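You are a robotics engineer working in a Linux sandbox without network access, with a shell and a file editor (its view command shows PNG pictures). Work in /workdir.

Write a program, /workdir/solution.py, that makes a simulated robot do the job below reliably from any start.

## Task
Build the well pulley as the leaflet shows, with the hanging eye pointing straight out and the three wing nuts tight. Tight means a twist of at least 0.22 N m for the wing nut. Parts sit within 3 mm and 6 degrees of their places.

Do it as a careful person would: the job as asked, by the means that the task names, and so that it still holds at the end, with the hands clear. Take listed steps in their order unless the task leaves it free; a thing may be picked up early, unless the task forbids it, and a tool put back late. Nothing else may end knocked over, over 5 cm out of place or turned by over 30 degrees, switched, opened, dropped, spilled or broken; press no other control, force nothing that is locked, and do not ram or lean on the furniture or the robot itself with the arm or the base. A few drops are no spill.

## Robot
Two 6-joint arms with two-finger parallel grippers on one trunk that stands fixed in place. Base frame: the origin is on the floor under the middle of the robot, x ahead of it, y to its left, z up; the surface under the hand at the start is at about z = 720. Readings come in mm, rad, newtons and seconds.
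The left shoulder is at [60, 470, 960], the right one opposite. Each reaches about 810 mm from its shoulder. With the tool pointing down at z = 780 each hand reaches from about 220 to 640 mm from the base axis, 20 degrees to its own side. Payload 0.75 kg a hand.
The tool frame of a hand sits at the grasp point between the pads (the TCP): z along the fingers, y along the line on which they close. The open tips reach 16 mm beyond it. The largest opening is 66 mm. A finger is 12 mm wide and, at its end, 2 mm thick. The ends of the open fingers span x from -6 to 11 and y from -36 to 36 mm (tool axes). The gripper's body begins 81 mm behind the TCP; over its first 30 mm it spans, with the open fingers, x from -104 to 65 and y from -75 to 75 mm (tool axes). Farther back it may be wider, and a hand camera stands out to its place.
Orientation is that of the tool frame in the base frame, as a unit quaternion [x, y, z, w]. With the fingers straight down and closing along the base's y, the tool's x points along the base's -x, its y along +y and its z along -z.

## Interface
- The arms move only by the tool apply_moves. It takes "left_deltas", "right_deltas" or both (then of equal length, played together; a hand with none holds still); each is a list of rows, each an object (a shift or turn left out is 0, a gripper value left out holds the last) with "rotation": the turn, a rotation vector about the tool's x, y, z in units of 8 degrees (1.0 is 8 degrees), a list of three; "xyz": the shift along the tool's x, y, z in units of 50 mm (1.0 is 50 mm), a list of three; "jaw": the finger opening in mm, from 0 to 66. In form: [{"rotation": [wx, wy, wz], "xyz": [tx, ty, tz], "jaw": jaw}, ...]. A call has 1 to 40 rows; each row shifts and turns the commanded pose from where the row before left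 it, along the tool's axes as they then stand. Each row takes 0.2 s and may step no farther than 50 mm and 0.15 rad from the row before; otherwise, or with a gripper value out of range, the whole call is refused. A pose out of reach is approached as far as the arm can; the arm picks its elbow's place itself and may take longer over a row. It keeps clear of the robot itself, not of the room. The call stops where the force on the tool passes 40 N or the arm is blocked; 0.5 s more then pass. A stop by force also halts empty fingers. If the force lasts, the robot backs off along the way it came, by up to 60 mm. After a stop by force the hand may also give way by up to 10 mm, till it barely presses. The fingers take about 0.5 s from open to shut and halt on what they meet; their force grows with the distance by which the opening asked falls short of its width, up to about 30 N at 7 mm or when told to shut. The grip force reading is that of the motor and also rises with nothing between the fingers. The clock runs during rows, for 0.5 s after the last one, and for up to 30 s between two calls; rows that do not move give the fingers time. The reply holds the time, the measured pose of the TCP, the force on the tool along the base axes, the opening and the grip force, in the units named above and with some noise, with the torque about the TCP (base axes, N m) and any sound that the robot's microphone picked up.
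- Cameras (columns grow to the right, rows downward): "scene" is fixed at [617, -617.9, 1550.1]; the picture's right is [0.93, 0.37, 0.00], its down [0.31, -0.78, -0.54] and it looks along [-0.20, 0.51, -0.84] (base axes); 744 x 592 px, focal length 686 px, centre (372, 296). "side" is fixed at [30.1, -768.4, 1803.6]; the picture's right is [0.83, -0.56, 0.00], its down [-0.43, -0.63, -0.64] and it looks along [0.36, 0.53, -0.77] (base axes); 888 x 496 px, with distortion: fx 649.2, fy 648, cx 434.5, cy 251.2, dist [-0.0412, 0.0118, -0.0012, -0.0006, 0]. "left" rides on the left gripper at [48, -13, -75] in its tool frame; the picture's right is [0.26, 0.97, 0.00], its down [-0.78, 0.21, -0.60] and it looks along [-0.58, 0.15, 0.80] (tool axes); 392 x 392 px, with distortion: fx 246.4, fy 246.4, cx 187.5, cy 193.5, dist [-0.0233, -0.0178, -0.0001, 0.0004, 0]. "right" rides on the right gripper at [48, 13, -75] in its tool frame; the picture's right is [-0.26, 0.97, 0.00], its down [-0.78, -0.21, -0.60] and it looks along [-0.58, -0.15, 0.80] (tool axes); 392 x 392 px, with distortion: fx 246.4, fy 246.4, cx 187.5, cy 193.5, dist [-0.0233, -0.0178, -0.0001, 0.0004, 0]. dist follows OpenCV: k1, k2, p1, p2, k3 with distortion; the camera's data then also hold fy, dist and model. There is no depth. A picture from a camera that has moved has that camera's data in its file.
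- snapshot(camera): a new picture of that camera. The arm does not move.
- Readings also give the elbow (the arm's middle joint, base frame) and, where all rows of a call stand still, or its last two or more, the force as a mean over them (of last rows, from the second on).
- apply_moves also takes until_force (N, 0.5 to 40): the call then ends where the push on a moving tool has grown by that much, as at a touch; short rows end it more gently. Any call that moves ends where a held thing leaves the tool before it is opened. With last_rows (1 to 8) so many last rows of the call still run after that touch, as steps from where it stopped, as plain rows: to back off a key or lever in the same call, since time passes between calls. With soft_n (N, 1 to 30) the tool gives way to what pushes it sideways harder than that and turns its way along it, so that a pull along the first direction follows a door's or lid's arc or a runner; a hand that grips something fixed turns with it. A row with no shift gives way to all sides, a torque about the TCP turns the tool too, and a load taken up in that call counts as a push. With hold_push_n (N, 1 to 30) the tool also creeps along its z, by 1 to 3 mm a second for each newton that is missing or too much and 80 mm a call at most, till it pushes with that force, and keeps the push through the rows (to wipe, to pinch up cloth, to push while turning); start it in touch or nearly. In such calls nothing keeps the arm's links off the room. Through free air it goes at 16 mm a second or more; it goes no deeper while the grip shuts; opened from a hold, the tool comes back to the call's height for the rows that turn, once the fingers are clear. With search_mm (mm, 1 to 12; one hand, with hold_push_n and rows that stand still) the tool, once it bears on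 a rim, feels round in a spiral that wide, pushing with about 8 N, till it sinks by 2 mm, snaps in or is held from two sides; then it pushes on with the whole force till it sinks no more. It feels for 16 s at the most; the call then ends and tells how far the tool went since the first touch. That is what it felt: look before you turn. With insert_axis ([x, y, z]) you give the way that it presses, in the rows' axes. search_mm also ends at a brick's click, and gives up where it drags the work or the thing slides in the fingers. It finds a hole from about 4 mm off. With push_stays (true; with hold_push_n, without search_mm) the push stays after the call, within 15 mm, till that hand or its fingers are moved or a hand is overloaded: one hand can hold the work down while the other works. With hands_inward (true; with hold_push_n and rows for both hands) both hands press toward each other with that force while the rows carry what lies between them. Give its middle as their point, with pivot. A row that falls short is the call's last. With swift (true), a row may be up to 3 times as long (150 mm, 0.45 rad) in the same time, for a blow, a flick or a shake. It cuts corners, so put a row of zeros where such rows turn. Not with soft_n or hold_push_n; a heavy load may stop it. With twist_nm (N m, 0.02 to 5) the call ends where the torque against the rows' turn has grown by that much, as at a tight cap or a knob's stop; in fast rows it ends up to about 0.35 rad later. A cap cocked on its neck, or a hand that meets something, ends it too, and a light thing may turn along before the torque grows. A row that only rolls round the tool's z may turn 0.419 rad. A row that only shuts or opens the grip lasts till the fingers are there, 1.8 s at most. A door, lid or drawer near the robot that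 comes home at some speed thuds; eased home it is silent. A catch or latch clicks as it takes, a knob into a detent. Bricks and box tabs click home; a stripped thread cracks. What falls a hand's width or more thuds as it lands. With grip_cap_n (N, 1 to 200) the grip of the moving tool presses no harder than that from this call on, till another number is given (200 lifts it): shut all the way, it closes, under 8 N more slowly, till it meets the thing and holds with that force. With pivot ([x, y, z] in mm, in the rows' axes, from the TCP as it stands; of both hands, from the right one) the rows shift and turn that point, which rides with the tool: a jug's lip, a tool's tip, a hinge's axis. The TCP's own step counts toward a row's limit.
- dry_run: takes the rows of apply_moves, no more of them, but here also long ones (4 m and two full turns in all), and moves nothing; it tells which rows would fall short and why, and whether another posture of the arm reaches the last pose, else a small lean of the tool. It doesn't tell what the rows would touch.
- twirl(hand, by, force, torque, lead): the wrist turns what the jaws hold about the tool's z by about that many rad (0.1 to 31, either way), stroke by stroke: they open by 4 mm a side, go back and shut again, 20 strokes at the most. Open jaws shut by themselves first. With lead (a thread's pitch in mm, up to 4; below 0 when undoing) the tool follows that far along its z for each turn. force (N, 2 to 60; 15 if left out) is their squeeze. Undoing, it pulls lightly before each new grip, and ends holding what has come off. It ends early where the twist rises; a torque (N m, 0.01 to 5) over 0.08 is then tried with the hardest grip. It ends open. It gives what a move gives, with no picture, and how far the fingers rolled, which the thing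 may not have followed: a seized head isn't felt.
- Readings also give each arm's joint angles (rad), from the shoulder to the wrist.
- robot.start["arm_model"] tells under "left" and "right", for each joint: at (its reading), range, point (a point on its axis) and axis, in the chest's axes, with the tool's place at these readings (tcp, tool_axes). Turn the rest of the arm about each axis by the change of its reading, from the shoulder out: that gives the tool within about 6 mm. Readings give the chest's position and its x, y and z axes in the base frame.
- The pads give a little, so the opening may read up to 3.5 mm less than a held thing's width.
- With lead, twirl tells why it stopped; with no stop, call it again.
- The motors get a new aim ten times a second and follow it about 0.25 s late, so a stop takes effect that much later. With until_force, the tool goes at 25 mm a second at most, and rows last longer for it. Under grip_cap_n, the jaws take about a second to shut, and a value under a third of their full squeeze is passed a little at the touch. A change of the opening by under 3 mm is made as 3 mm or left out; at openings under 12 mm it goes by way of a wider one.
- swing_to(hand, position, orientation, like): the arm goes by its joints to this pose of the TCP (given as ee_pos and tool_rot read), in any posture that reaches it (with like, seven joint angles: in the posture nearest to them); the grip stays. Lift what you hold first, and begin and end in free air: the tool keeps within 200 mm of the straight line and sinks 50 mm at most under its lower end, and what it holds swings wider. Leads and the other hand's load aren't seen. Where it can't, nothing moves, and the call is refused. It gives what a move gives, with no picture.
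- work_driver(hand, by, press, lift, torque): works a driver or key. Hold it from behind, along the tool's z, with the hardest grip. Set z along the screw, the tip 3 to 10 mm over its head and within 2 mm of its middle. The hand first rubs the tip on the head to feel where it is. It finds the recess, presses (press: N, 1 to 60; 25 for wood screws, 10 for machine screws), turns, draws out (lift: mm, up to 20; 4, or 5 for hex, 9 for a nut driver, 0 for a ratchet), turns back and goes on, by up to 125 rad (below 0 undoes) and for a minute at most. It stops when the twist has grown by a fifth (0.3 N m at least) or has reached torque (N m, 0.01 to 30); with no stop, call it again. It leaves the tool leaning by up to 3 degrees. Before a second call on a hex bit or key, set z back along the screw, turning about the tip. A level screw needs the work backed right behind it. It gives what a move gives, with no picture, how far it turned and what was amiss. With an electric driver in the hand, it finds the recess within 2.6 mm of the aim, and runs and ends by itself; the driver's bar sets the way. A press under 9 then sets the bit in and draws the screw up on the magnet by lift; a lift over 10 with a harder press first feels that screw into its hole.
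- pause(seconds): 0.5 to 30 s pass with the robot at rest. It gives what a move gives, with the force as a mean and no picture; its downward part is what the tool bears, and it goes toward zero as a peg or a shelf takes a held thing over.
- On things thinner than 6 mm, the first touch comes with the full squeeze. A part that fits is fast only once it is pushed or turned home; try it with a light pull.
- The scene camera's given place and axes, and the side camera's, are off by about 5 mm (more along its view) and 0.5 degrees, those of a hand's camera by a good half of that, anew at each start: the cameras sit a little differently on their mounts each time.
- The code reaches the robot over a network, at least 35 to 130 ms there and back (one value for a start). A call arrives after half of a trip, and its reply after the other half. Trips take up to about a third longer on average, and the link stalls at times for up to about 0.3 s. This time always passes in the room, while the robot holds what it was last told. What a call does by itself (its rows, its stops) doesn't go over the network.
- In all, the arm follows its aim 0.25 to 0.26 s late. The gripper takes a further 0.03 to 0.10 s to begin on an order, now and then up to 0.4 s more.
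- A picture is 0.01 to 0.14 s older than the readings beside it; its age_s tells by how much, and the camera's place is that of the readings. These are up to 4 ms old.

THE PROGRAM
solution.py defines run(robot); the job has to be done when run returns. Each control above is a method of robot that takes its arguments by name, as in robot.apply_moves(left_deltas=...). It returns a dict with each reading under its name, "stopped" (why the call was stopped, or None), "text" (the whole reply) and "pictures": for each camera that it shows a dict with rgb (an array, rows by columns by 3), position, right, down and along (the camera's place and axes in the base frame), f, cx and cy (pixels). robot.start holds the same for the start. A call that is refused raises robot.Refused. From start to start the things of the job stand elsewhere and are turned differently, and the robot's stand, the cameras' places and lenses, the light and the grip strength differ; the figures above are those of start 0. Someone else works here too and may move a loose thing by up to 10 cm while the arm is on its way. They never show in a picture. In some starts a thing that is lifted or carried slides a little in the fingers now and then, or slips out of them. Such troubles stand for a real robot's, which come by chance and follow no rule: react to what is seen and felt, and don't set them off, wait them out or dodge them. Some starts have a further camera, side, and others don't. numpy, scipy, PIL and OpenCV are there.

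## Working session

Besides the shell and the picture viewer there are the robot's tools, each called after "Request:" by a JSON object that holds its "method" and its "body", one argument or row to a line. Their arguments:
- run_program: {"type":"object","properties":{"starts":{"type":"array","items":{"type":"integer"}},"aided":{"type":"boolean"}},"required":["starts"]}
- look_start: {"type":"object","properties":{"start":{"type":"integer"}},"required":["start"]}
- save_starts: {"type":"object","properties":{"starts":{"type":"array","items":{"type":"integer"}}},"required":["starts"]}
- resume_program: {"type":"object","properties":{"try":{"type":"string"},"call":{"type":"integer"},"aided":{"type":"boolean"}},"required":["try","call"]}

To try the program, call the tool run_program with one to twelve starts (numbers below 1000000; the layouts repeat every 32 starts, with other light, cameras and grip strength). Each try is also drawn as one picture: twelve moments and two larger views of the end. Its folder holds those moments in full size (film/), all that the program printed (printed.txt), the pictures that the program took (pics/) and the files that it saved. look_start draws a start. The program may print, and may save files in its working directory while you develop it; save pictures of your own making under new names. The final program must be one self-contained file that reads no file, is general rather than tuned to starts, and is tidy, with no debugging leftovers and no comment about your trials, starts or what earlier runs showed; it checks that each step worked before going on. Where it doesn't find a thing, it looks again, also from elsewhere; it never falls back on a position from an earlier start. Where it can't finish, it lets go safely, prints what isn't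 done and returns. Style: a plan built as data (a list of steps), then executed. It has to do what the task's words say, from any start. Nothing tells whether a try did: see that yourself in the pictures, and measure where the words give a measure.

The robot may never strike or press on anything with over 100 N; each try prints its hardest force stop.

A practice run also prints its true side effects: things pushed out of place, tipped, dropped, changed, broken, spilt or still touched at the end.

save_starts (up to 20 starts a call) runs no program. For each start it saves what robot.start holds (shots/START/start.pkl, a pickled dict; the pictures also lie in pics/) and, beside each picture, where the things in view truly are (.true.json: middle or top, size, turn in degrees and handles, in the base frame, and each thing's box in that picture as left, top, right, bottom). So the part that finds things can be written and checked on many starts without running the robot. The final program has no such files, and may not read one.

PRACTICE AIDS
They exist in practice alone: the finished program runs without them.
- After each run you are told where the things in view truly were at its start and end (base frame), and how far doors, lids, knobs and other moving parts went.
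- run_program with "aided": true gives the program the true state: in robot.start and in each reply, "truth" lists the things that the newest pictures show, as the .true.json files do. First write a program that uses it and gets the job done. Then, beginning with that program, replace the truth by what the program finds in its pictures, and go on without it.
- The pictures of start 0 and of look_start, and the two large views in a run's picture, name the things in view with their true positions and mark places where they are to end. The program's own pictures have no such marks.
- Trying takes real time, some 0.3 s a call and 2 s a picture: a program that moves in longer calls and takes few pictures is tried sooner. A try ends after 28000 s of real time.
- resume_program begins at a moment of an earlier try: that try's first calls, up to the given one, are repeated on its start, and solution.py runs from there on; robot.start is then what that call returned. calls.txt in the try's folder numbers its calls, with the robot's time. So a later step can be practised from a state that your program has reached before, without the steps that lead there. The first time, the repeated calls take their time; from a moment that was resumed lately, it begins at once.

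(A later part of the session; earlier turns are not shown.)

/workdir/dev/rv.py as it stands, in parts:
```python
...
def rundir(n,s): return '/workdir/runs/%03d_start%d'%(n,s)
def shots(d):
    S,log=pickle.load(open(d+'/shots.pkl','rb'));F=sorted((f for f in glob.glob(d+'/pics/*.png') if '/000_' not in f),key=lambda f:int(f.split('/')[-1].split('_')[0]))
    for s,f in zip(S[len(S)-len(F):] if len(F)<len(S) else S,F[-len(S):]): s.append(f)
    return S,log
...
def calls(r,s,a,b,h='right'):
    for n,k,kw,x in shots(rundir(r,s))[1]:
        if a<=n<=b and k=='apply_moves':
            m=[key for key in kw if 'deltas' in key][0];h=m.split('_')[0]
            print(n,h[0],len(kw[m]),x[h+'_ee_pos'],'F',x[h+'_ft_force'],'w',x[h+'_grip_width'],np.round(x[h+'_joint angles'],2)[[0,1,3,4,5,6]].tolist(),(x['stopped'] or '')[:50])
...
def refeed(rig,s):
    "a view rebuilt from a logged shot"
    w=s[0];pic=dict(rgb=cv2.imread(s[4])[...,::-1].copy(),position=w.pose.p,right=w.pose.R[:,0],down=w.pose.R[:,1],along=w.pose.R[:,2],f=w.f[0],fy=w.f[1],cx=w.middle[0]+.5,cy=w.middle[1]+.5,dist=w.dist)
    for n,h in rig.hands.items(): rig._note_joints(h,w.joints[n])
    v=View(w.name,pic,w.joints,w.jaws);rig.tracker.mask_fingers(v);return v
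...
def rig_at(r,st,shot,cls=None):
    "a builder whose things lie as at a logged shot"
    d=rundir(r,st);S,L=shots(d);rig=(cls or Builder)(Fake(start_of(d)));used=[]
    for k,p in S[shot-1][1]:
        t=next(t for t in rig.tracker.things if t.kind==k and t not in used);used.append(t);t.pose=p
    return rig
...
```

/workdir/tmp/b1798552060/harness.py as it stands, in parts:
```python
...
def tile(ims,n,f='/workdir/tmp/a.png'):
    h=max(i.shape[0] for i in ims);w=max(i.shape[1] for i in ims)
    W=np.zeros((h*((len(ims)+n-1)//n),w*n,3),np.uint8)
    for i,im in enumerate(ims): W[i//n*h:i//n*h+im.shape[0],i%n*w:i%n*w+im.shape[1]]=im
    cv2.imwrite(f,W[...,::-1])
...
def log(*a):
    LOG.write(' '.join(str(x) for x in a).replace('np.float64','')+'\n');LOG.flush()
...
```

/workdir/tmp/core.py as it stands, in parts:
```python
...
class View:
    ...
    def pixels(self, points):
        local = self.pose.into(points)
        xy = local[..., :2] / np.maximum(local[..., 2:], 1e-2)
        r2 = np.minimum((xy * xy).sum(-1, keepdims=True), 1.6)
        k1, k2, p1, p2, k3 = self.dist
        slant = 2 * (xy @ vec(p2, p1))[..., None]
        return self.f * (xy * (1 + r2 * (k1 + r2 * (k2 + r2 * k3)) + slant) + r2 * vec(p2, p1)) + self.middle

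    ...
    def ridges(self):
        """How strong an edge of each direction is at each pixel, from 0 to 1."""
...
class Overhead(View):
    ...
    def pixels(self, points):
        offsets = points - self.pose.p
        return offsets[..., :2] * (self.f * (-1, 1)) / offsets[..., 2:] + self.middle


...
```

View /workdir/runs/027_start174/film.png

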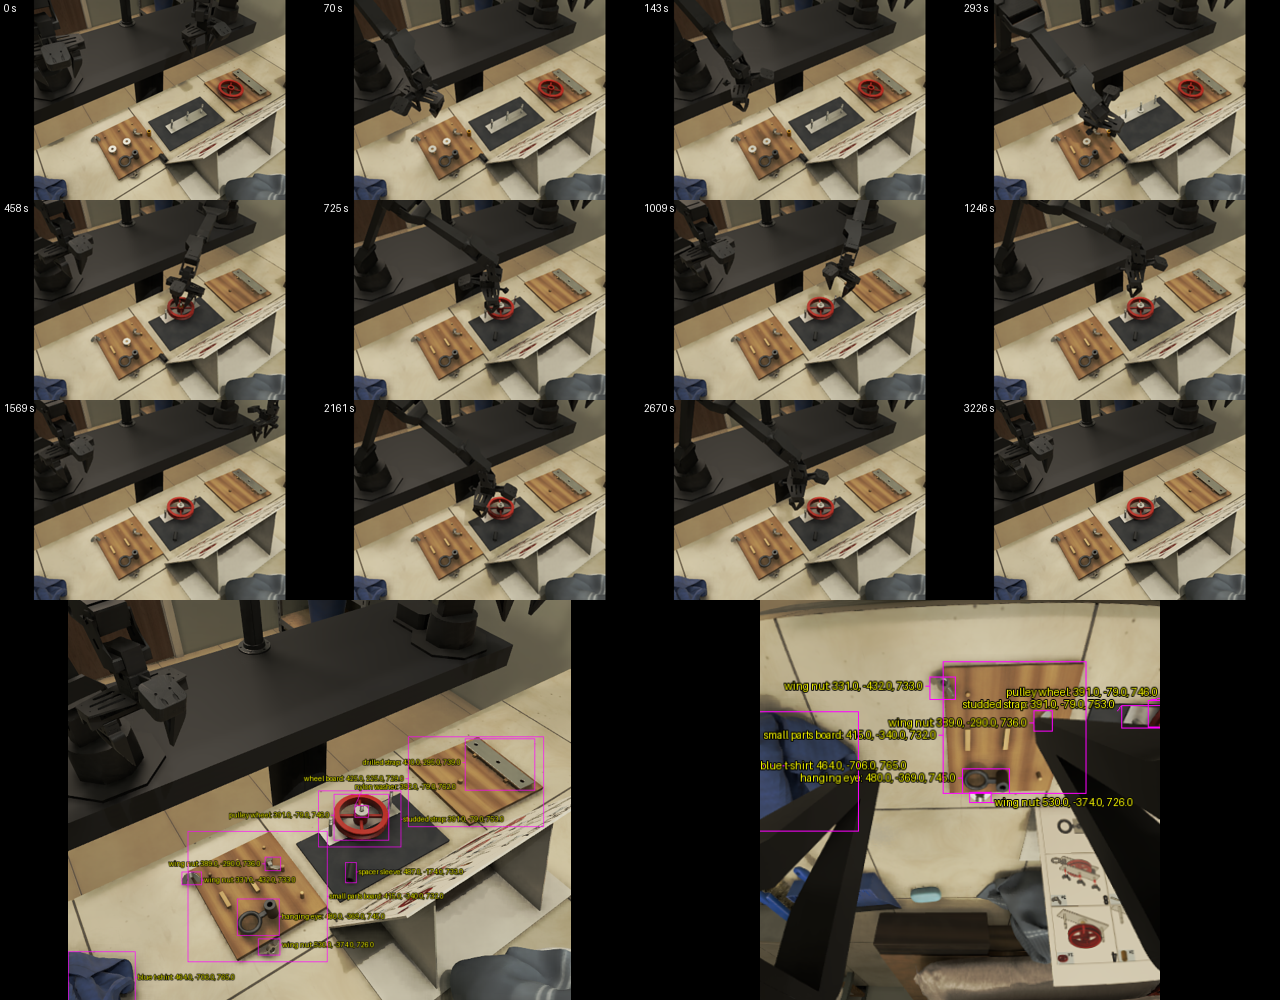

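```bash
cd /workdir; sed -n 1,215p src/p3_vision.py; grep -n "clutter\|\"stand\"" src/p1*.py; sed -n 1,18p src/p7_scout.py
```

```text
# ------------------------------------------------------------------------------------------------------ pictures

BINS = 8


def ramp(value, none, full):
    return np.clip((value - none) / (full - none), 0, 1)


# How well a colour (lightness, warmth, redness) suits a material.
TINTS = {
    "wood": lambda light, warm, red: ramp(warm, 0.35, 0.55) * ramp(2 * red - warm, 0.35, 0.1),
    "rubber": lambda light, warm, red: ramp(light, 1.42, 1.25) * ramp(warm, 0.3, 0.15),
    "red": lambda light, warm, red: ramp(2 * red - warm, 0.1, 0.35),
    "brass": lambda light, warm, red: ramp(warm, 0.8, 1.1) * ramp(warm - 2 * red, 0, 0.3),
    "black": lambda light, warm, red: ramp(light, 1.35, 1.05) * ramp(warm, 0.6, 0.4),
    "pale": lambda light, warm, red: ramp(light, 1.15, 1.4) * ramp(warm, 0.45, 0.25),
    "grey": lambda light, warm, red: ramp(light, 0.75, 0.95) * ramp(warm, 0.65, 0.4),
}


def camera_pose(picture):
    u, _, v = np.linalg.svd(np.array([picture["right"], picture["down"], picture["along"]], float).T)
    return Pose(vec(*picture["position"]), u @ v)


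def sample(image, pixels, how=cv2.INTER_LINEAR):
    """The image's values at a rows x columns x 2 array of pixel positions; zero outside."""
    return cv2.remap(image, pixels.astype(np.float32), None, how)


class View:
    """A picture, with the state of the arms when it was taken."""

    def __init__(self, name, picture, joints, jaws):
        self.name, self.joints, self.jaws = name, joints, jaws
        self.pose = camera_pose(picture)
        self.f = vec(picture["f"], picture.get("fy", picture["f"]))
        self.middle = vec(picture["cx"], picture["cy"]) - 0.5
        self.dist = vec(*picture.get("dist", np.zeros(5)))
        self.rgb = np.asarray(picture["rgb"])[..., :3]
        smooth = cv2.GaussianBlur(self.rgb.astype(np.float32), (0, 0), 0.8)
        logs = np.log(smooth + 14)
        # Lightness, warmth and redness; the last two hardly change in a shadow.
        self.colour = np.dstack([np.sqrt(smooth.mean(2) + 12) / 8, 1.2 * (logs[..., 0] - logs[..., 2]),
                                 1.2 * (logs[..., 0] - logs[..., 1])])
        self.free = np.zeros(self.rgb.shape[:2], np.uint8)
        self.free[2:-2, 2:-2] = 1
        self._ridges = None

    def pixels(self, points):
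        local = self.pose.into(points)
        xy = local[..., :2] / np.maximum(local[..., 2:], 1e-2)
        r2 = np.minimum((xy * xy).sum(-1, keepdims=True), 1.6)
        k1, k2, p1, p2, k3 = self.dist
        slant = 2 * (xy @ vec(p2, p1))[..., None]
        return self.f * (xy * (1 + r2 * (k1 + r2 * (k2 + r2 * k3)) + slant) + r2 * vec(p2, p1)) + self.middle

    def gradients(self, points):
        """How column and row change with the place of each point: n x 2 x 3."""
        local = self.pose.into(points)
        g = np.zeros((len(points), 2, 3))
        g[:, 0, 0] = g[:, 1, 1] = 1
        g[:, :, 2] = -local[:, :2] / local[:, 2:]
        return (g * self.f[:, None] / local[:, 2, None, None]) @ self.pose.R.T

    def shows(self, points):
        """Which points lie in the picture, and not behind the hand's own fingers."""
        u = np.rint(np.clip(self.pixels(points), 0, vec(*self.free.shape[::-1]) - 1)).astype(int)
        return (self.free[u[..., 1], u[..., 0]] > 0) & (self.pose.into(points)[..., 2] > 20)

    def ridges(self):
        """How strong an edge of each direction is at each pixel, from 0 to 1."""
        if self._ridges is None:
            gx, gy = (cv2.Sobel(self.colour, -1, *order, scale=1 / 8) for order in ((1, 0), (0, 1)))
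            xx, xy, yy = (gx * gx).sum(2), (gx * gy).sum(2), (gy * gy).sum(2)
            total = xx + yy + 1e-9
            strength = np.clip((np.sqrt(total) - 0.012) / 0.05, 0, 1)
            self._ridges = np.array([
                strength * ((xx * c * c + 2 * xy * c * s + yy * s * s) / total) ** 3
                for c, s, _ in map(level, np.arange(BINS) * np.pi / BINS)], np.float32)
        return self._ridges

    def edge_support(self, pixels, normals):
        """The strength of an edge with each normal at pixel positions (... x n x 2)."""
        height, width = self.free.shape
        bins = np.rint(np.arctan2(normals[:, 1], normals[:, 0]) * BINS / np.pi).astype(int) % BINS
        column = np.clip(pixels[..., 0] + 0.5, 0, width - 1).astype(int)
        row = np.clip(pixels[..., 1] + 0.5, 0, height - 1).astype(int)
        return self.ridges()[bins, row, column]

    def tint(self, material):
        return TINTS[material](*np.moveaxis(self.colour, 2, 0))

    def wood_edges(self, pixels, normals, reach):
        """How far along each outward normal the wood ends for good, and how clearly."""
        steps = np.arange(-reach - 8, reach + 8) + 0.5
        grid = pixels[:, None] + steps[:, None] * normals[:, None]
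        wood, free = sample(self.tint("wood"), grid), sample(self.free, grid, 0) > 0
        means = np.lib.stride_tricks.sliding_window_view((wood - 0.5) * free, 8, 1).mean(2)
        beyond = np.cumsum((wood * free)[:, ::-1], 1)[:, ::-1]
        drops = means[:, :-8] - means[:, 8:] - 0.2 * np.c_[beyond[:, 16:], 0 * beyond[:, 0]]
        return drops.argmax(1) - reach, ramp(drops.max(1), 0.5, 0.75), np.zeros(len(pixels))

    def nearest_edges(self, pixels, normals, reach):
        """How far along each normal the nearest clear edge lies, how clear it is, and its step in lightness."""
        steps = np.arange(-reach - 1, reach + 1.01, 0.5)
        grid = pixels[:, None] + steps[:, None] * normals[:, None]
        sideways = (normals[:, ::-1] * (-1, 1))[:, None]
        profile = sum(sample(self.colour, grid + k * sideways) for k in (-1, 0, 1)) / 3
        slopes = profile[:, 2:] - profile[:, :-2]
        size, steps = norm(slopes, axis=2), steps[1:-1]
        inner = size[:, 1:-1]
        peaks = (inner > size[:, 2:]) & (inner >= size[:, :-2]) & (sample(self.free, grid[:, 2:-2], 0) > 0)
        scores = peaks * np.sqrt(np.minimum(inner, 0.15)) * np.exp(-0.5 * (steps[1:-1] / (0.8 * reach)) ** 2)
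        i, j = np.arange(len(pixels)), scores.argmax(1) + 1
        before, at, after = size[i, j - 1], size[i, j], size[i, j + 1]
        offsets = steps[j] + np.clip(0.25 * (before - after) / np.minimum(before - 2 * at + after, -1e-9), -0.5, 0.5)
        return offsets, np.clip((at - 0.015) / 0.05, 0, 1) * (scores.max(1) > 0), slopes[i, j, 0]


@dataclass
class Edges:
    """The outline of one thing in one picture."""
    points: np.ndarray
    pixels: np.ndarray
    normals: np.ndarray
    gradients: np.ndarray
    outer: np.ndarray
    weights: np.ndarray


def edges_in(view, shape, pose, hiders=()):
    """The edges of a shape that a view should show; hiders are (shape, pose) pairs that may be in the way."""
    points, tangents, outward, lengths = shape.outline(pose.into(view.pose.p))
    points = pose.out(points)
    keep = view.shows(points)
    for other, where in hiders:
        if keep.any():
            keep[keep] = ~other.hides(where.into(points[keep]), where.into(view.pose.p), 0.6)
    points = points[keep]
    gradients = view.gradients(points)
    along = np.einsum("nij,nj->ni", gradients, tangents[keep] @ pose.R.T)
    normals = unit(along)[:, ::-1] * (-1, 1)
    side = np.einsum("ni,nij,nj->n", normals, gradients, outward[keep] @ pose.R.T)
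    normals[side < 0] *= -1
    return Edges(points, view.pixels(points), normals, gradients, side != 0, norm(along, axis=1) * lengths[keep])


def edge_share(scenes, shape, pose):
    """How much of a shape's outline lies on edges in some (view, hiders) pairs."""
    outlines = [(view, edges_in(view, shape, pose, hiders)) for view, hiders in scenes]
    found = sum(view.edge_support(edges.pixels, edges.normals) @ edges.weights for view, edges in outlines)
    return found / (40 + sum(edges.weights.sum() for _, edges in outlines))


# --------------------------------------------------------------------------------------------------- the tracker

class Thing:
    """Something in the room. Its pose is kept in the axes of its holder: a hand, another thing or none."""

    def __init__(self, kind, slot):
        self.kind, self.shape, self.slot = kind, SHAPES[kind], slot
        self.pose = None
        self.holder = None
        self.origin = None     # the pose from which it was last taken
        self.lost_at = None    # where it was last known to be, while it is missing
        self.tries = 0
        self.support = 0.0     # the share of its outline that the last pictures bore out
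        self.shown = 0.0       # the length of that outline in pixels
        self.least_support = 0.2 if kind == "nut" else 0.3     # a bright nut has faint edges


@dataclass
class Misfit:
    """How far the edges of a thing lie off in a picture; columns @ states is how that changes with the filter's state."""
    thing: Thing
    edges: Edges
    offsets: np.ndarray
    clarity: np.ndarray
    weights: np.ndarray
    columns: np.ndarray
    states: np.ndarray


def twist_about_origin(centre):
    """Turns a shift and a turn about a centre into the same motion about the origin."""
    return np.block([[np.eye(3), skew(centre)], [np.zeros((3, 3)), np.eye(3)]])


class Tracker:
    """An iterated Kalman filter over the errors of the arms and the poses of the things."""

    CORRELATION = 25.0     # edge pixels that count as one measurement
    EDGE_NOISE = 0.4
    SWELL = 0.8            # by how many pixels a thing may look too large or too small, as its background has it

    def __init__(self, arms, kinds):
        self.arms = arms
        width = len(Arm.SPREAD)
        self.arm_slots = {name: slice(i * width, (i + 1) * width) for i, name in enumerate(arms)}
        # Blur makes light areas look larger, by an amount of each camera's own.
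        self.glow_slots = {name: 2 * width + i for i, name in enumerate(arms)}
        self.glow = dict.fromkeys(arms, 0.0)
        first = 2 * width + 2
        self.things = [Thing(kind, slice(first + 6 * i, first + 6 * i + 6)) for i, kind in enumerate(kinds)]
        self.cov = np.diag(np.r_[Arm.SPREAD, Arm.SPREAD, 0.4, 0.4, np.ones(6 * len(kinds))] ** 2)
        # Over the table, an arm's errors add up to only some millimetres at the fingertips.
        for name, arm in arms.items():
            tool, twists = self._tool_twists(name, arm.inverse(Pose(vec(450, 0.75 * arm.shoulder[1], TABLE + 60), DOWN)))
            for row, noise in zip(twist_about_origin(-tool.p)[:3] @ twists, (2.5, 3.5, 3.5)):
                self._take_in(row, 0.0, noise)

285:    "stand": Shape([box((200, 1300, 120), (95, 0, 60))], step=10),
286:    "clutter": Shape([np.array([(x, y, z) for x in (-300, 300) for y, z in ((0, 0), (60, 150), (300, 150), (300, 0))])],


KINDS = ["mat", "parts board", "wheel board", "leaflet", "studded strap", "drilled strap", "wheel", "eye", "washer",
         "washer", "bush", "sleeve", "nut", "nut", "nut"]
HOMES = {"mat": KINDS[4:5], "wheel board": KINDS[5:7], "parts board": KINDS[7:]}
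# Places from which the left hand surveys the table (the right one mirrors them): x, y, yaw and tilt in degrees.
RASTERS = [[(410, 430, -10, -5), (440, 290, 30, -5), (320, 270, -20, -5), (320, 110, 10, -5), (440, 120, -30, -5),
            (390, 150, -25, 22)],
           [(310, 430, 20, -5), (450, 380, -50, -10), (380, 250, 0, 10), (450, 190, 50, -10), (340, 40, -10, 5),
            (420, 60, 0, 22)]]
WORK_AREA = vec(250, -540), vec(690, 520)
LOW_LEVELS, HIGH_LEVELS = (1, 8, 16), (25, 35, 47)
LARGE = ("studded strap", "drilled strap", "wheel")
PLAIN = 0.12        # the merit from which a sighting counts


class Scout(Rig):
    """Moves the hands about the room and finds the things in it."""
```

```bash
cd /workdir/dev; python3 -c "
from rv import *
calls(27,174,1140,1180)
" | cut -c1-120; grep "inspect sleeve \[" ../runs/027_start174/log.txt
```

```text
1140 r 15 [450.6, -191.5, 930.2] F [-9.1, -5.7, -1.6] w 66.1 [0.52, 0.48, 1.33, 0.23, 1.36, 1.31] 
1142 r 15 [342.5, -44.7, 927.0] F [-5.5, -9.4, -0.9] w 66.1 [0.99, 0.56, 1.21, -0.02, 1.34, 0.8] 
1144 r 4 [422.3, -64.8, 927.9] F [8.7, 9.9, 0.8] w 66.1 [0.94, 0.56, 1.24, -0.3, 1.15, 1.02] 
1146 r 9 [353.1, -75.6, 799.1] F [1.5, 1.9, 2.6] w 66.1 [0.92, 0.68, 1.44, 0.05, 1.02, 1.58] 
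1148 r 37 [357.7, -100.9, 796.6] F [1.0, 0.9, 2.7] w 66.1 [0.87, 0.64, 1.53, 0.06, 0.98, -0.56] 
1150 r 2 [354.9, -99.5, 795.7] F [-4.5, -4.4, 1.3] w 66.1 [0.88, 0.64, 1.53, 0.05, 0.98, -0.55] 
1152 r 31 [351.7, -74.3, 796.8] F [-5.8, -7.9, 1.1] w 66.1 [0.92, 0.7, 1.42, 0.04, 1.04, 1.58] 
1154 r 40 [380.2, -80.5, 830.6] F [-4.3, -5.0, 0.7] w 66.1 [0.87, 0.63, 1.42, 0.04, 1.03, -1.91] 
1155 r 11 [375.5, -90.8, 797.6] F [-1.4, -1.5, 2.5] w 66.1 [0.86, 0.69, 1.42, 0.05, 1.03, -2.32] 
1157 r 38 [275.9, -410.3, 1003.8] F [-0.1, 0.5, 2.0] w 66.1 [0.26, -0.46, 2.21, 0.01, 1.35, 0.01] 
1158 l 40 [693.3, 361.2, 879.6] F [-16.2, 0.5, 19.1] w 65.5 [0.13, 0.96, 0.65, 0.12, 1.21, -0.25] 
1159 l 4 [706.3, 361.1, 877.7] F [-14.3, 0.7, 21.5] w 65.5 [0.13, 1.01, 0.57, 0.13, 1.21, -0.26] 
1161 l 27 [694.2, 364.0, 801.6] F [10.5, -4.6, -3.5] w 65.5 [0.23, 0.98, 0.92, -0.28, 0.86, -2.41] 
1163 l 36 [704.7, 374.6, 862.0] F [-4.8, -3.7, 20.2] w 65.0 [0.11, 1.02, 0.6, 0.13, 1.19, -0.28] 
1165 l 27 [689.3, 378.0, 792.1] F [15.0, -4.8, -3.7] w 65.8 [0.21, 0.97, 0.97, -0.29, 0.84, -2.41] 
1167 l 39 [692.2, 374.8, 822.1] F [-2.7, -0.4, 2.2] w 65.8 [0.15, 1.06, 0.63, 0.01, 1.19, 0.15] 
1169 l 33 [286.9, 144.9, 800.0] F [1.0, 0.0, 2.4] w 65.8 [0.95, 0.56, 1.68, 0.03, 1.14, -0.1] 
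1171 l 20 [310.8, 162.6, 791.4] F [6.0, -5.6, -3.8] w 65.8 [0.74, 0.47, 1.91, 0.42, 0.82, -1.96] 
1173 l 7 [300.0, 154.5, 796.6] F [4.1, -5.0, -3.4] w 65.8 [0.9, 0.44, 1.92, 0.07, 0.78, -1.57] 
1175 l 34 [277.6, 134.3, 797.3] F [-1.7, 4.5, 2.5] w 65.8 [0.97, 0.44, 1.9, 0.07, 0.79, 1.3] 
1177 l 20 [296.4, 113.6, 786.3] F [-4.7, 8.8, 1.9] w 65.8 [1.0, 0.67, 1.53, -0.03, 1.18, 2.78] 
1179 l 30 [412.7, 423.0, 930.0] F [9.1, -1.8, -0.6] w 65.8 [0.08, 0.12, 1.87, 0.09, 1.23, -0.12] 
[52|24]  inspect sleeve [ 538 -265  734] y89 t73 s0.82 TRUE[ 537 -264  733] y-104 t72
[309|77]  inspect sleeve [ 538 -265  733] y91 t72 s0.78 TRUE[ 537 -264  733] y-104 t72
[365|94]  inspect sleeve [ 385 -148  746] y91 t85 s0.71 TRUE[ 487 -174  733] y46 t90
[1209|469]  inspect sleeve [731 429 744] y131 t83 s0.54 TRUE[ 487 -174  733] y46 t90
```

```bash
cd /workdir/dev; python3 -c "
from rv import *
d=rundir(27,174);S=shots(d)[0];ims=[];ims2=[];ims3=[]
for i in (83,84,85,86,87):
    v=refeed(rig_at(27,174,i),S[i-1]);u=np.rint(S[i-1][0].pixels(vec(487,-174,733))).astype(int);c=np.s_[max(u[1]-50,0):u[1]+50,u[0]-50:u[0]+50]
    ims.append(cv2.resize(np.clip(v.rgb[c].astype(float)*3.5,0,255).astype(np.uint8),None,fx=3,fy=3,interpolation=cv2.INTER_CUBIC))
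    ims2.append(cv2.resize(np.dstack([np.clip(v.ridges().max(0)[c]*255,0,255).astype(np.uint8)]*3),None,fx=3,fy=3))
    g=cv2.GaussianBlur(v.rgb.astype(np.float32).mean(2),(0,0),.9);l=np.log(g+6);m=np.hypot(cv2.Sobel(l,-1,1,0,scale=1/8),cv2.Sobel(l,-1,0,1,scale=1/8))
    ims3.append(cv2.resize(np.dstack([np.clip((m[c]-.012)/.05*255,0,255).astype(np.uint8)]*3),None,fx=3,fy=3))
tile(ims+ims2+ims3,5)"
```

```text
(no output)
```

View /workdir/tmp/a.png

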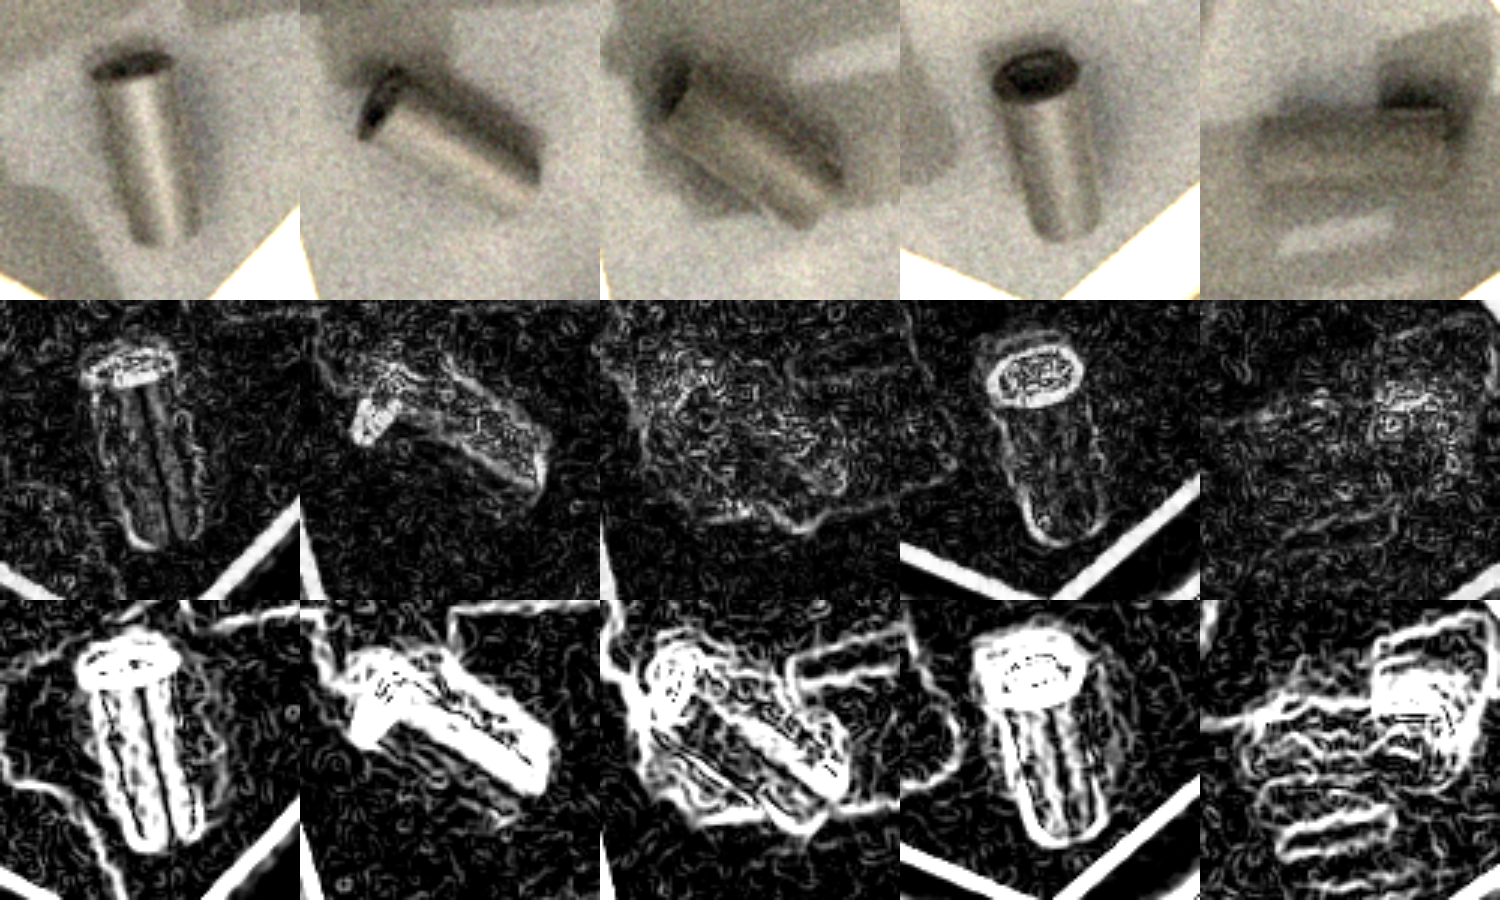

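```bash
cd /workdir; sed -n 215,451p src/p3_vision.py
```

```text
    def _take_in(self, row, surprise, noise):
        """One measurement: how it changes with the state, by how much it differs from what was expected, and its noise."""
        gain = self.cov @ row / (row @ self.cov @ row + noise ** 2)
        self.cov = self.cov - np.outer(gain, row @ self.cov)
        self._apply(gain * surprise)

    def touch(self, thing, ground, joints, height):
        """Takes in that a thing's foot has come to bear at a height in the axes of another thing."""
        (pose, twists), (frame, others) = (self._thing_twists(each, joints) for each in (thing, ground))
        row = frame.axis @ twist_about_origin(-pose.p)[:3] @ (twists - others)
        self._take_in(row, np.clip(height - frame.into(pose.p)[2], -3, 3), 0.6)

    def known(self):
        return [thing for thing in self.things if thing.pose is not None and getattr(thing.holder, "pose", 0) is not None]

    def pose_of(self, thing, joints):
        holder = thing.holder
        if holder is None:
            return thing.pose
        return (holder.true(joints[holder.name]) if isinstance(holder, Arm) else self.pose_of(holder, joints)) @ thing.pose

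    def put(self, thing, pose, spread, holder=None, seen_by=None):
        """Starts a thing's estimate afresh; spread holds the doubts in its three shifts and three turns.

        A loose thing also shares the errors of the view that it was seen by.
        """
        thing.pose, thing.holder = pose, holder
        shared = np.zeros((6, len(self.cov)))
        if seen_by is not None:
            shared = twist_about_origin(-pose.out(thing.shape.centre)) @ self.aim(seen_by) * (vec(*spread) > 0.002)[:, None]
        self.cov[thing.slot, :] = shared @ self.cov
        self.cov[:, thing.slot] = self.cov[thing.slot, :].T
        self.cov[thing.slot, thing.slot] = shared @ self.cov @ shared.T + np.diag(vec(*spread) ** 2)

    def state(self):
        return ([arm.errors.copy() for arm in self.arms.values()], dict(self.glow), self.cov.copy(),
                [(thing.pose, thing.support, thing.shown) for thing in self.things])

    def restore(self, state):
        errors, glow, cov, fits = state
        self.glow, self.cov = dict(glow), cov.copy()
        for arm, saved in zip(self.arms.values(), errors):
            arm.errors = saved.copy()
        for thing, fit in zip(self.things, fits):
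            thing.pose, thing.support, thing.shown = fit

    def doubt(self, thing, spread, riders=()):
        """Allows for a thing to have moved by about so much, and some others along with it."""
        moves = np.zeros((len(self.cov), 6))
        for each in (thing, *riders):
            moves[each.slot] = twist_about_origin(thing.pose.out(thing.shape.centre) - each.pose.out(each.shape.centre))
        self.cov += moves * vec(*spread) ** 2 @ moves.T

    def arm_moved(self, name, travel):
        """What was learnt about the arm's error at one place fades with the way that it has gone (mm)."""
        keep = np.exp(-travel / 80)
        first = self.arm_slots[name].start
        rest = slice(first + Arm.REST.start, first + Arm.REST.stop)
        self.arms[name].errors[Arm.REST] *= keep
        self.cov[rest, :] *= keep
        self.cov[:, rest] *= keep
        self.cov[rest, rest] += np.diag(Arm.SPREAD[Arm.REST] ** 2) * (1 - keep * keep)

    def _tool_twists(self, name, q):
        tool, columns = self.arms[name].true(q, twists=True)
        twists = np.zeros((6, len(self.cov)))
        first = self.arm_slots[name].start
        twists[:, first:first + columns.shape[1]] = twist_about_origin(tool.p) @ columns
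        return tool, twists

    def aim(self, view):
        """Puts a hand's view where its camera truly is; returns how that changes with the filter's state."""
        tool, twists = self._tool_twists(view.name, view.joints[view.name])
        view.pose = tool @ self.arms[view.name].true_mount()
        last = self.arm_slots[view.name].stop
        twists[:, last - 6:last] = twist_about_origin(view.pose.p) @ np.kron(np.eye(2), tool.R)
        return twists

    def _thing_twists(self, thing, joints):
        holder = thing.holder
        if holder is None:
            frame, twists = flat(Z * 0), np.zeros((6, len(self.cov)))
        elif isinstance(holder, Arm):
            frame, twists = self._tool_twists(holder.name, joints[holder.name])
        else:
            frame, twists = self._thing_twists(holder, joints)
        pose = frame @ thing.pose
        twists[:, thing.slot] = twist_about_origin(pose.out(thing.shape.centre)) @ np.kron(np.eye(2), frame.R)
        return pose, twists

    def _apply(self, change):
        for name, arm in self.arms.items():
            arm.errors += change[self.arm_slots[name]]
            self.glow[name] += change[self.glow_slots[name]]
        for thing in self.known():
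            twist = change[thing.slot]
            thing.pose = thing.pose.turned(rot(twist[3:]), thing.pose.out(thing.shape.centre)).shifted(twist[:3])

    def fingers(self, name, view):
        tool = self.arms[name].true(view.joints[name])
        return [(shape, tool.shifted(tool.R[:, 1] * side * view.jaws[name] / 2)) for side, shape in FINGERS.items()]

    def mask_fingers(self, view):
        self.aim(view)
        covered = np.zeros_like(view.free)
        for shape, pose in self.fingers(view.name, view):
            for solid in shape.solids:
                points = np.linspace(solid[:, None], solid[None], 9).reshape(-1, 3)
                points = pose.out(points)
                points = points[view.pose.into(points)[:, 2] > 4]
                if len(points):
                    outline = cv2.convexHull(np.clip(view.pixels(points), -3000, 3000).astype(np.int32))
                    cv2.fillConvexPoly(covered, outline, 1)
        dark = cv2.morphologyEx((view.colour[..., 0] < 1.05).astype(np.uint8), cv2.MORPH_OPEN, np.ones((3, 3)))
        covered |= cv2.dilate(covered, np.ones((11, 11))) & dark
        view.free &= 1 - cv2.dilate(covered, np.ones((5, 5)))

    def hiders(self, view, but=None):
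        pairs = [(thing.shape, self.pose_of(thing, view.joints)) for thing in self.known() if thing is not but]
        return pairs + [pair for name in self.arms if name != view.name for pair in self.fingers(name, view)]

    def _outlines(self, views, things):
        """For each view and thing: the edges, and how they move with the filter's state."""
        found = []
        for view in views:
            camera = self.aim(view)
            hiders = self.hiders(view)
            own = {id(thing): i for i, thing in enumerate(self.known())}
            for thing in things:
                pose, twists = self._thing_twists(thing, view.joints)
                centre = view.pose.into(pose.out(thing.shape.centre))
                if norm(centre) - thing.shape.radius > 380 or centre[2] + thing.shape.radius < 0.6 * norm(centre):
                    continue
                others = [pair for i, pair in enumerate(hiders) if i != own[id(thing)]]
                edges = edges_in(view, thing.shape, pose, others)
                if edges.weights.sum() > 25:
                    found.append((view, thing, edges, twists - camera))
        return found

    @staticmethod
    def _pixel_twists(edges):
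        """How each edge point moves in the picture with a motion about the origin: n x 2 x 6."""
        return np.concatenate([edges.gradients, cross(edges.points[:, None], edges.gradients)], axis=2)

    def _search(self, outlines):
        """The change of state that lays the outlines best on edges, along the three most doubtful directions."""
        values, vectors = np.linalg.eigh(self.cov)
        root = vectors * np.sqrt(np.maximum(values, 0))
        picked = [np.arange(len(edges.points))[::1 + len(edges.points) // 90] for _, _, edges, _ in outlines]
        moves = [self._pixel_twists(edges)[i] @ (twists @ root) for (_, _, edges, twists), i in zip(outlines, picked)]
        across = np.vstack([np.einsum("ni,nik->nk", edges.normals[i], move)
                            for (_, _, edges, _), i, move in zip(outlines, picked, moves)])
        squares, directions = np.linalg.eigh(across.T @ across / len(across))
        sizes, directions = np.sqrt(np.abs(squares[::-1])), directions.T[::-1]
        if sizes[0] < 0.9:
            return np.zeros(len(root)), sizes[0]
        counts = np.clip(np.ceil(sizes[:3] * 2.8 / 1.2), 0, (16, 14, 6)).astype(int)
        grid = np.stack(np.meshgrid(*[np.linspace(-2.8, 2.8, 2 * n + 1) * (n > 0) for n in counts]), -1).reshape(-1, 3)
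        grid = grid[norm(grid, axis=1) < 3.3]
        scores = np.zeros(len(grid))
        for (view, _, edges, _), i, move in zip(outlines, picked, moves):
            pixels = edges.pixels[i] + np.einsum("nik,gk->gni", move @ directions[:3].T, grid)
            scores += view.edge_support(pixels, edges.normals[i]).mean(1) * np.sqrt(edges.weights.sum())
        best = grid[np.argmax(scores * np.exp(-0.01 * (grid ** 2).sum(1)))]
        return root @ (best @ directions[:3]), sizes[0]

    def _measure(self, outlines, reach):
        """The misfits of outlines against the edges within so many pixels of them."""
        rows = []
        for view, thing, edges, twists in outlines:
            if reach > 8:
                offsets, clarity, lighter = view.wood_edges(edges.pixels, edges.normals, reach)
                clarity *= edges.outer
            else:
                offsets, clarity, lighter = view.nearest_edges(edges.pixels, edges.normals, reach)
            weights = edges.weights / self.CORRELATION / self.EDGE_NOISE ** 2
            pairs = cKDTree(edges.pixels).query_pairs(3.5, output_type="ndarray")
            apart = np.abs(((edges.pixels[pairs[:, 0]] - edges.pixels[pairs[:, 1]]) * edges.normals[pairs[:, 0]]).sum(1))
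            weights[np.unique(pairs[apart > 1.2])] *= 0.25
            glow = -np.clip(lighter / 0.12, -1, 1)
            columns = np.c_[np.einsum("ni,nik->nk", edges.normals, self._pixel_twists(edges)), glow]
            states = np.vstack([twists, np.eye(1, len(self.cov), self.glow_slots[view.name])])
            rows.append(Misfit(thing, edges, offsets - glow * self.glow[view.name], clarity, weights, columns, states))
        return rows

    def update(self, views, things=None, rough=False):
        """Fits things (all known ones, unless named) to pictures. One that the pictures don't bear out is left.

        A rough fit, of the boards alone, may begin far off and goes by their colour at first.
        """
        things = [thing for thing in (self.known() if things is None else things) if thing.kind != "leaflet"]
        for thing in things:
            thing.support = thing.shown = 0.0
        while things:
            saved = self.state()
            self.cov = self._fit(views, things, rough)
            doubted = [thing for thing in things if thing.shown > 0 and thing.support < thing.least_support]
            if not doubted:
                break
            verdicts = [(thing.support, thing.shown) for thing in doubted]
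            self.restore(saved)
            for thing, verdict in zip(doubted, verdicts):
                thing.support, thing.shown = verdict
            things = [thing for thing in things if thing not in doubted]
        for view in views:
            self.aim(view)

    def _fit(self, views, things, rough):
        outlines = self._outlines(views, things)
        if not outlines:
            return self.cov
        total, doubt = (np.zeros(len(self.cov)), 5) if rough else self._search(outlines)
        self._apply(total)
        for reach in [45, 30, 20, 12] * rough + [8, 6] * bool(doubt > 6) + [5, 4] * bool(doubt > 2) + [3, 2, 2]:
            rows = self._measure(self._outlines(views, things), reach)
            change, misses = np.zeros(len(total)), [row.offsets for row in rows]
            for _ in range(4):
                information, pull, swells = np.zeros_like(self.cov), np.zeros(len(total)), []
                for row, miss in zip(rows, misses):
                    trust = row.weights * row.clarity / (1 + (miss / (0.4 * reach)) ** 2) ** 2 * (2 / reach) ** 2
                    outer = trust * row.edges.outer
                    swells.append(outer / (outer.sum() + self.SWELL ** -2))
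                    weighted = row.columns.T * trust - np.outer(outer @ row.columns, swells[-1])
                    information += row.states.T @ (weighted @ row.columns) @ row.states
                    pull += row.states.T @ (weighted @ row.offsets)
                cov = np.linalg.solve(np.eye(len(total)) + self.cov @ information, self.cov)
                change = cov @ (pull + information @ total) - total
                misses = [row.offsets - row.columns @ (row.states @ change) for row in rows]
                misses = [miss - row.edges.outer * (swell @ miss) for row, miss, swell in zip(rows, misses, swells)]
            self._apply(change)
            total = total + change
        for thing in things:
            fits = [(row.edges.weights, row.clarity * (np.abs(miss) < 1.2)) for row, miss in zip(rows, misses) if row.thing is thing]
            thing.shown = sum(lengths.sum() for lengths, _ in fits)
            thing.support = sum(lengths @ good for lengths, good in fits) / max(thing.shown, 1)
        return (cov + cov.T) / 2
```

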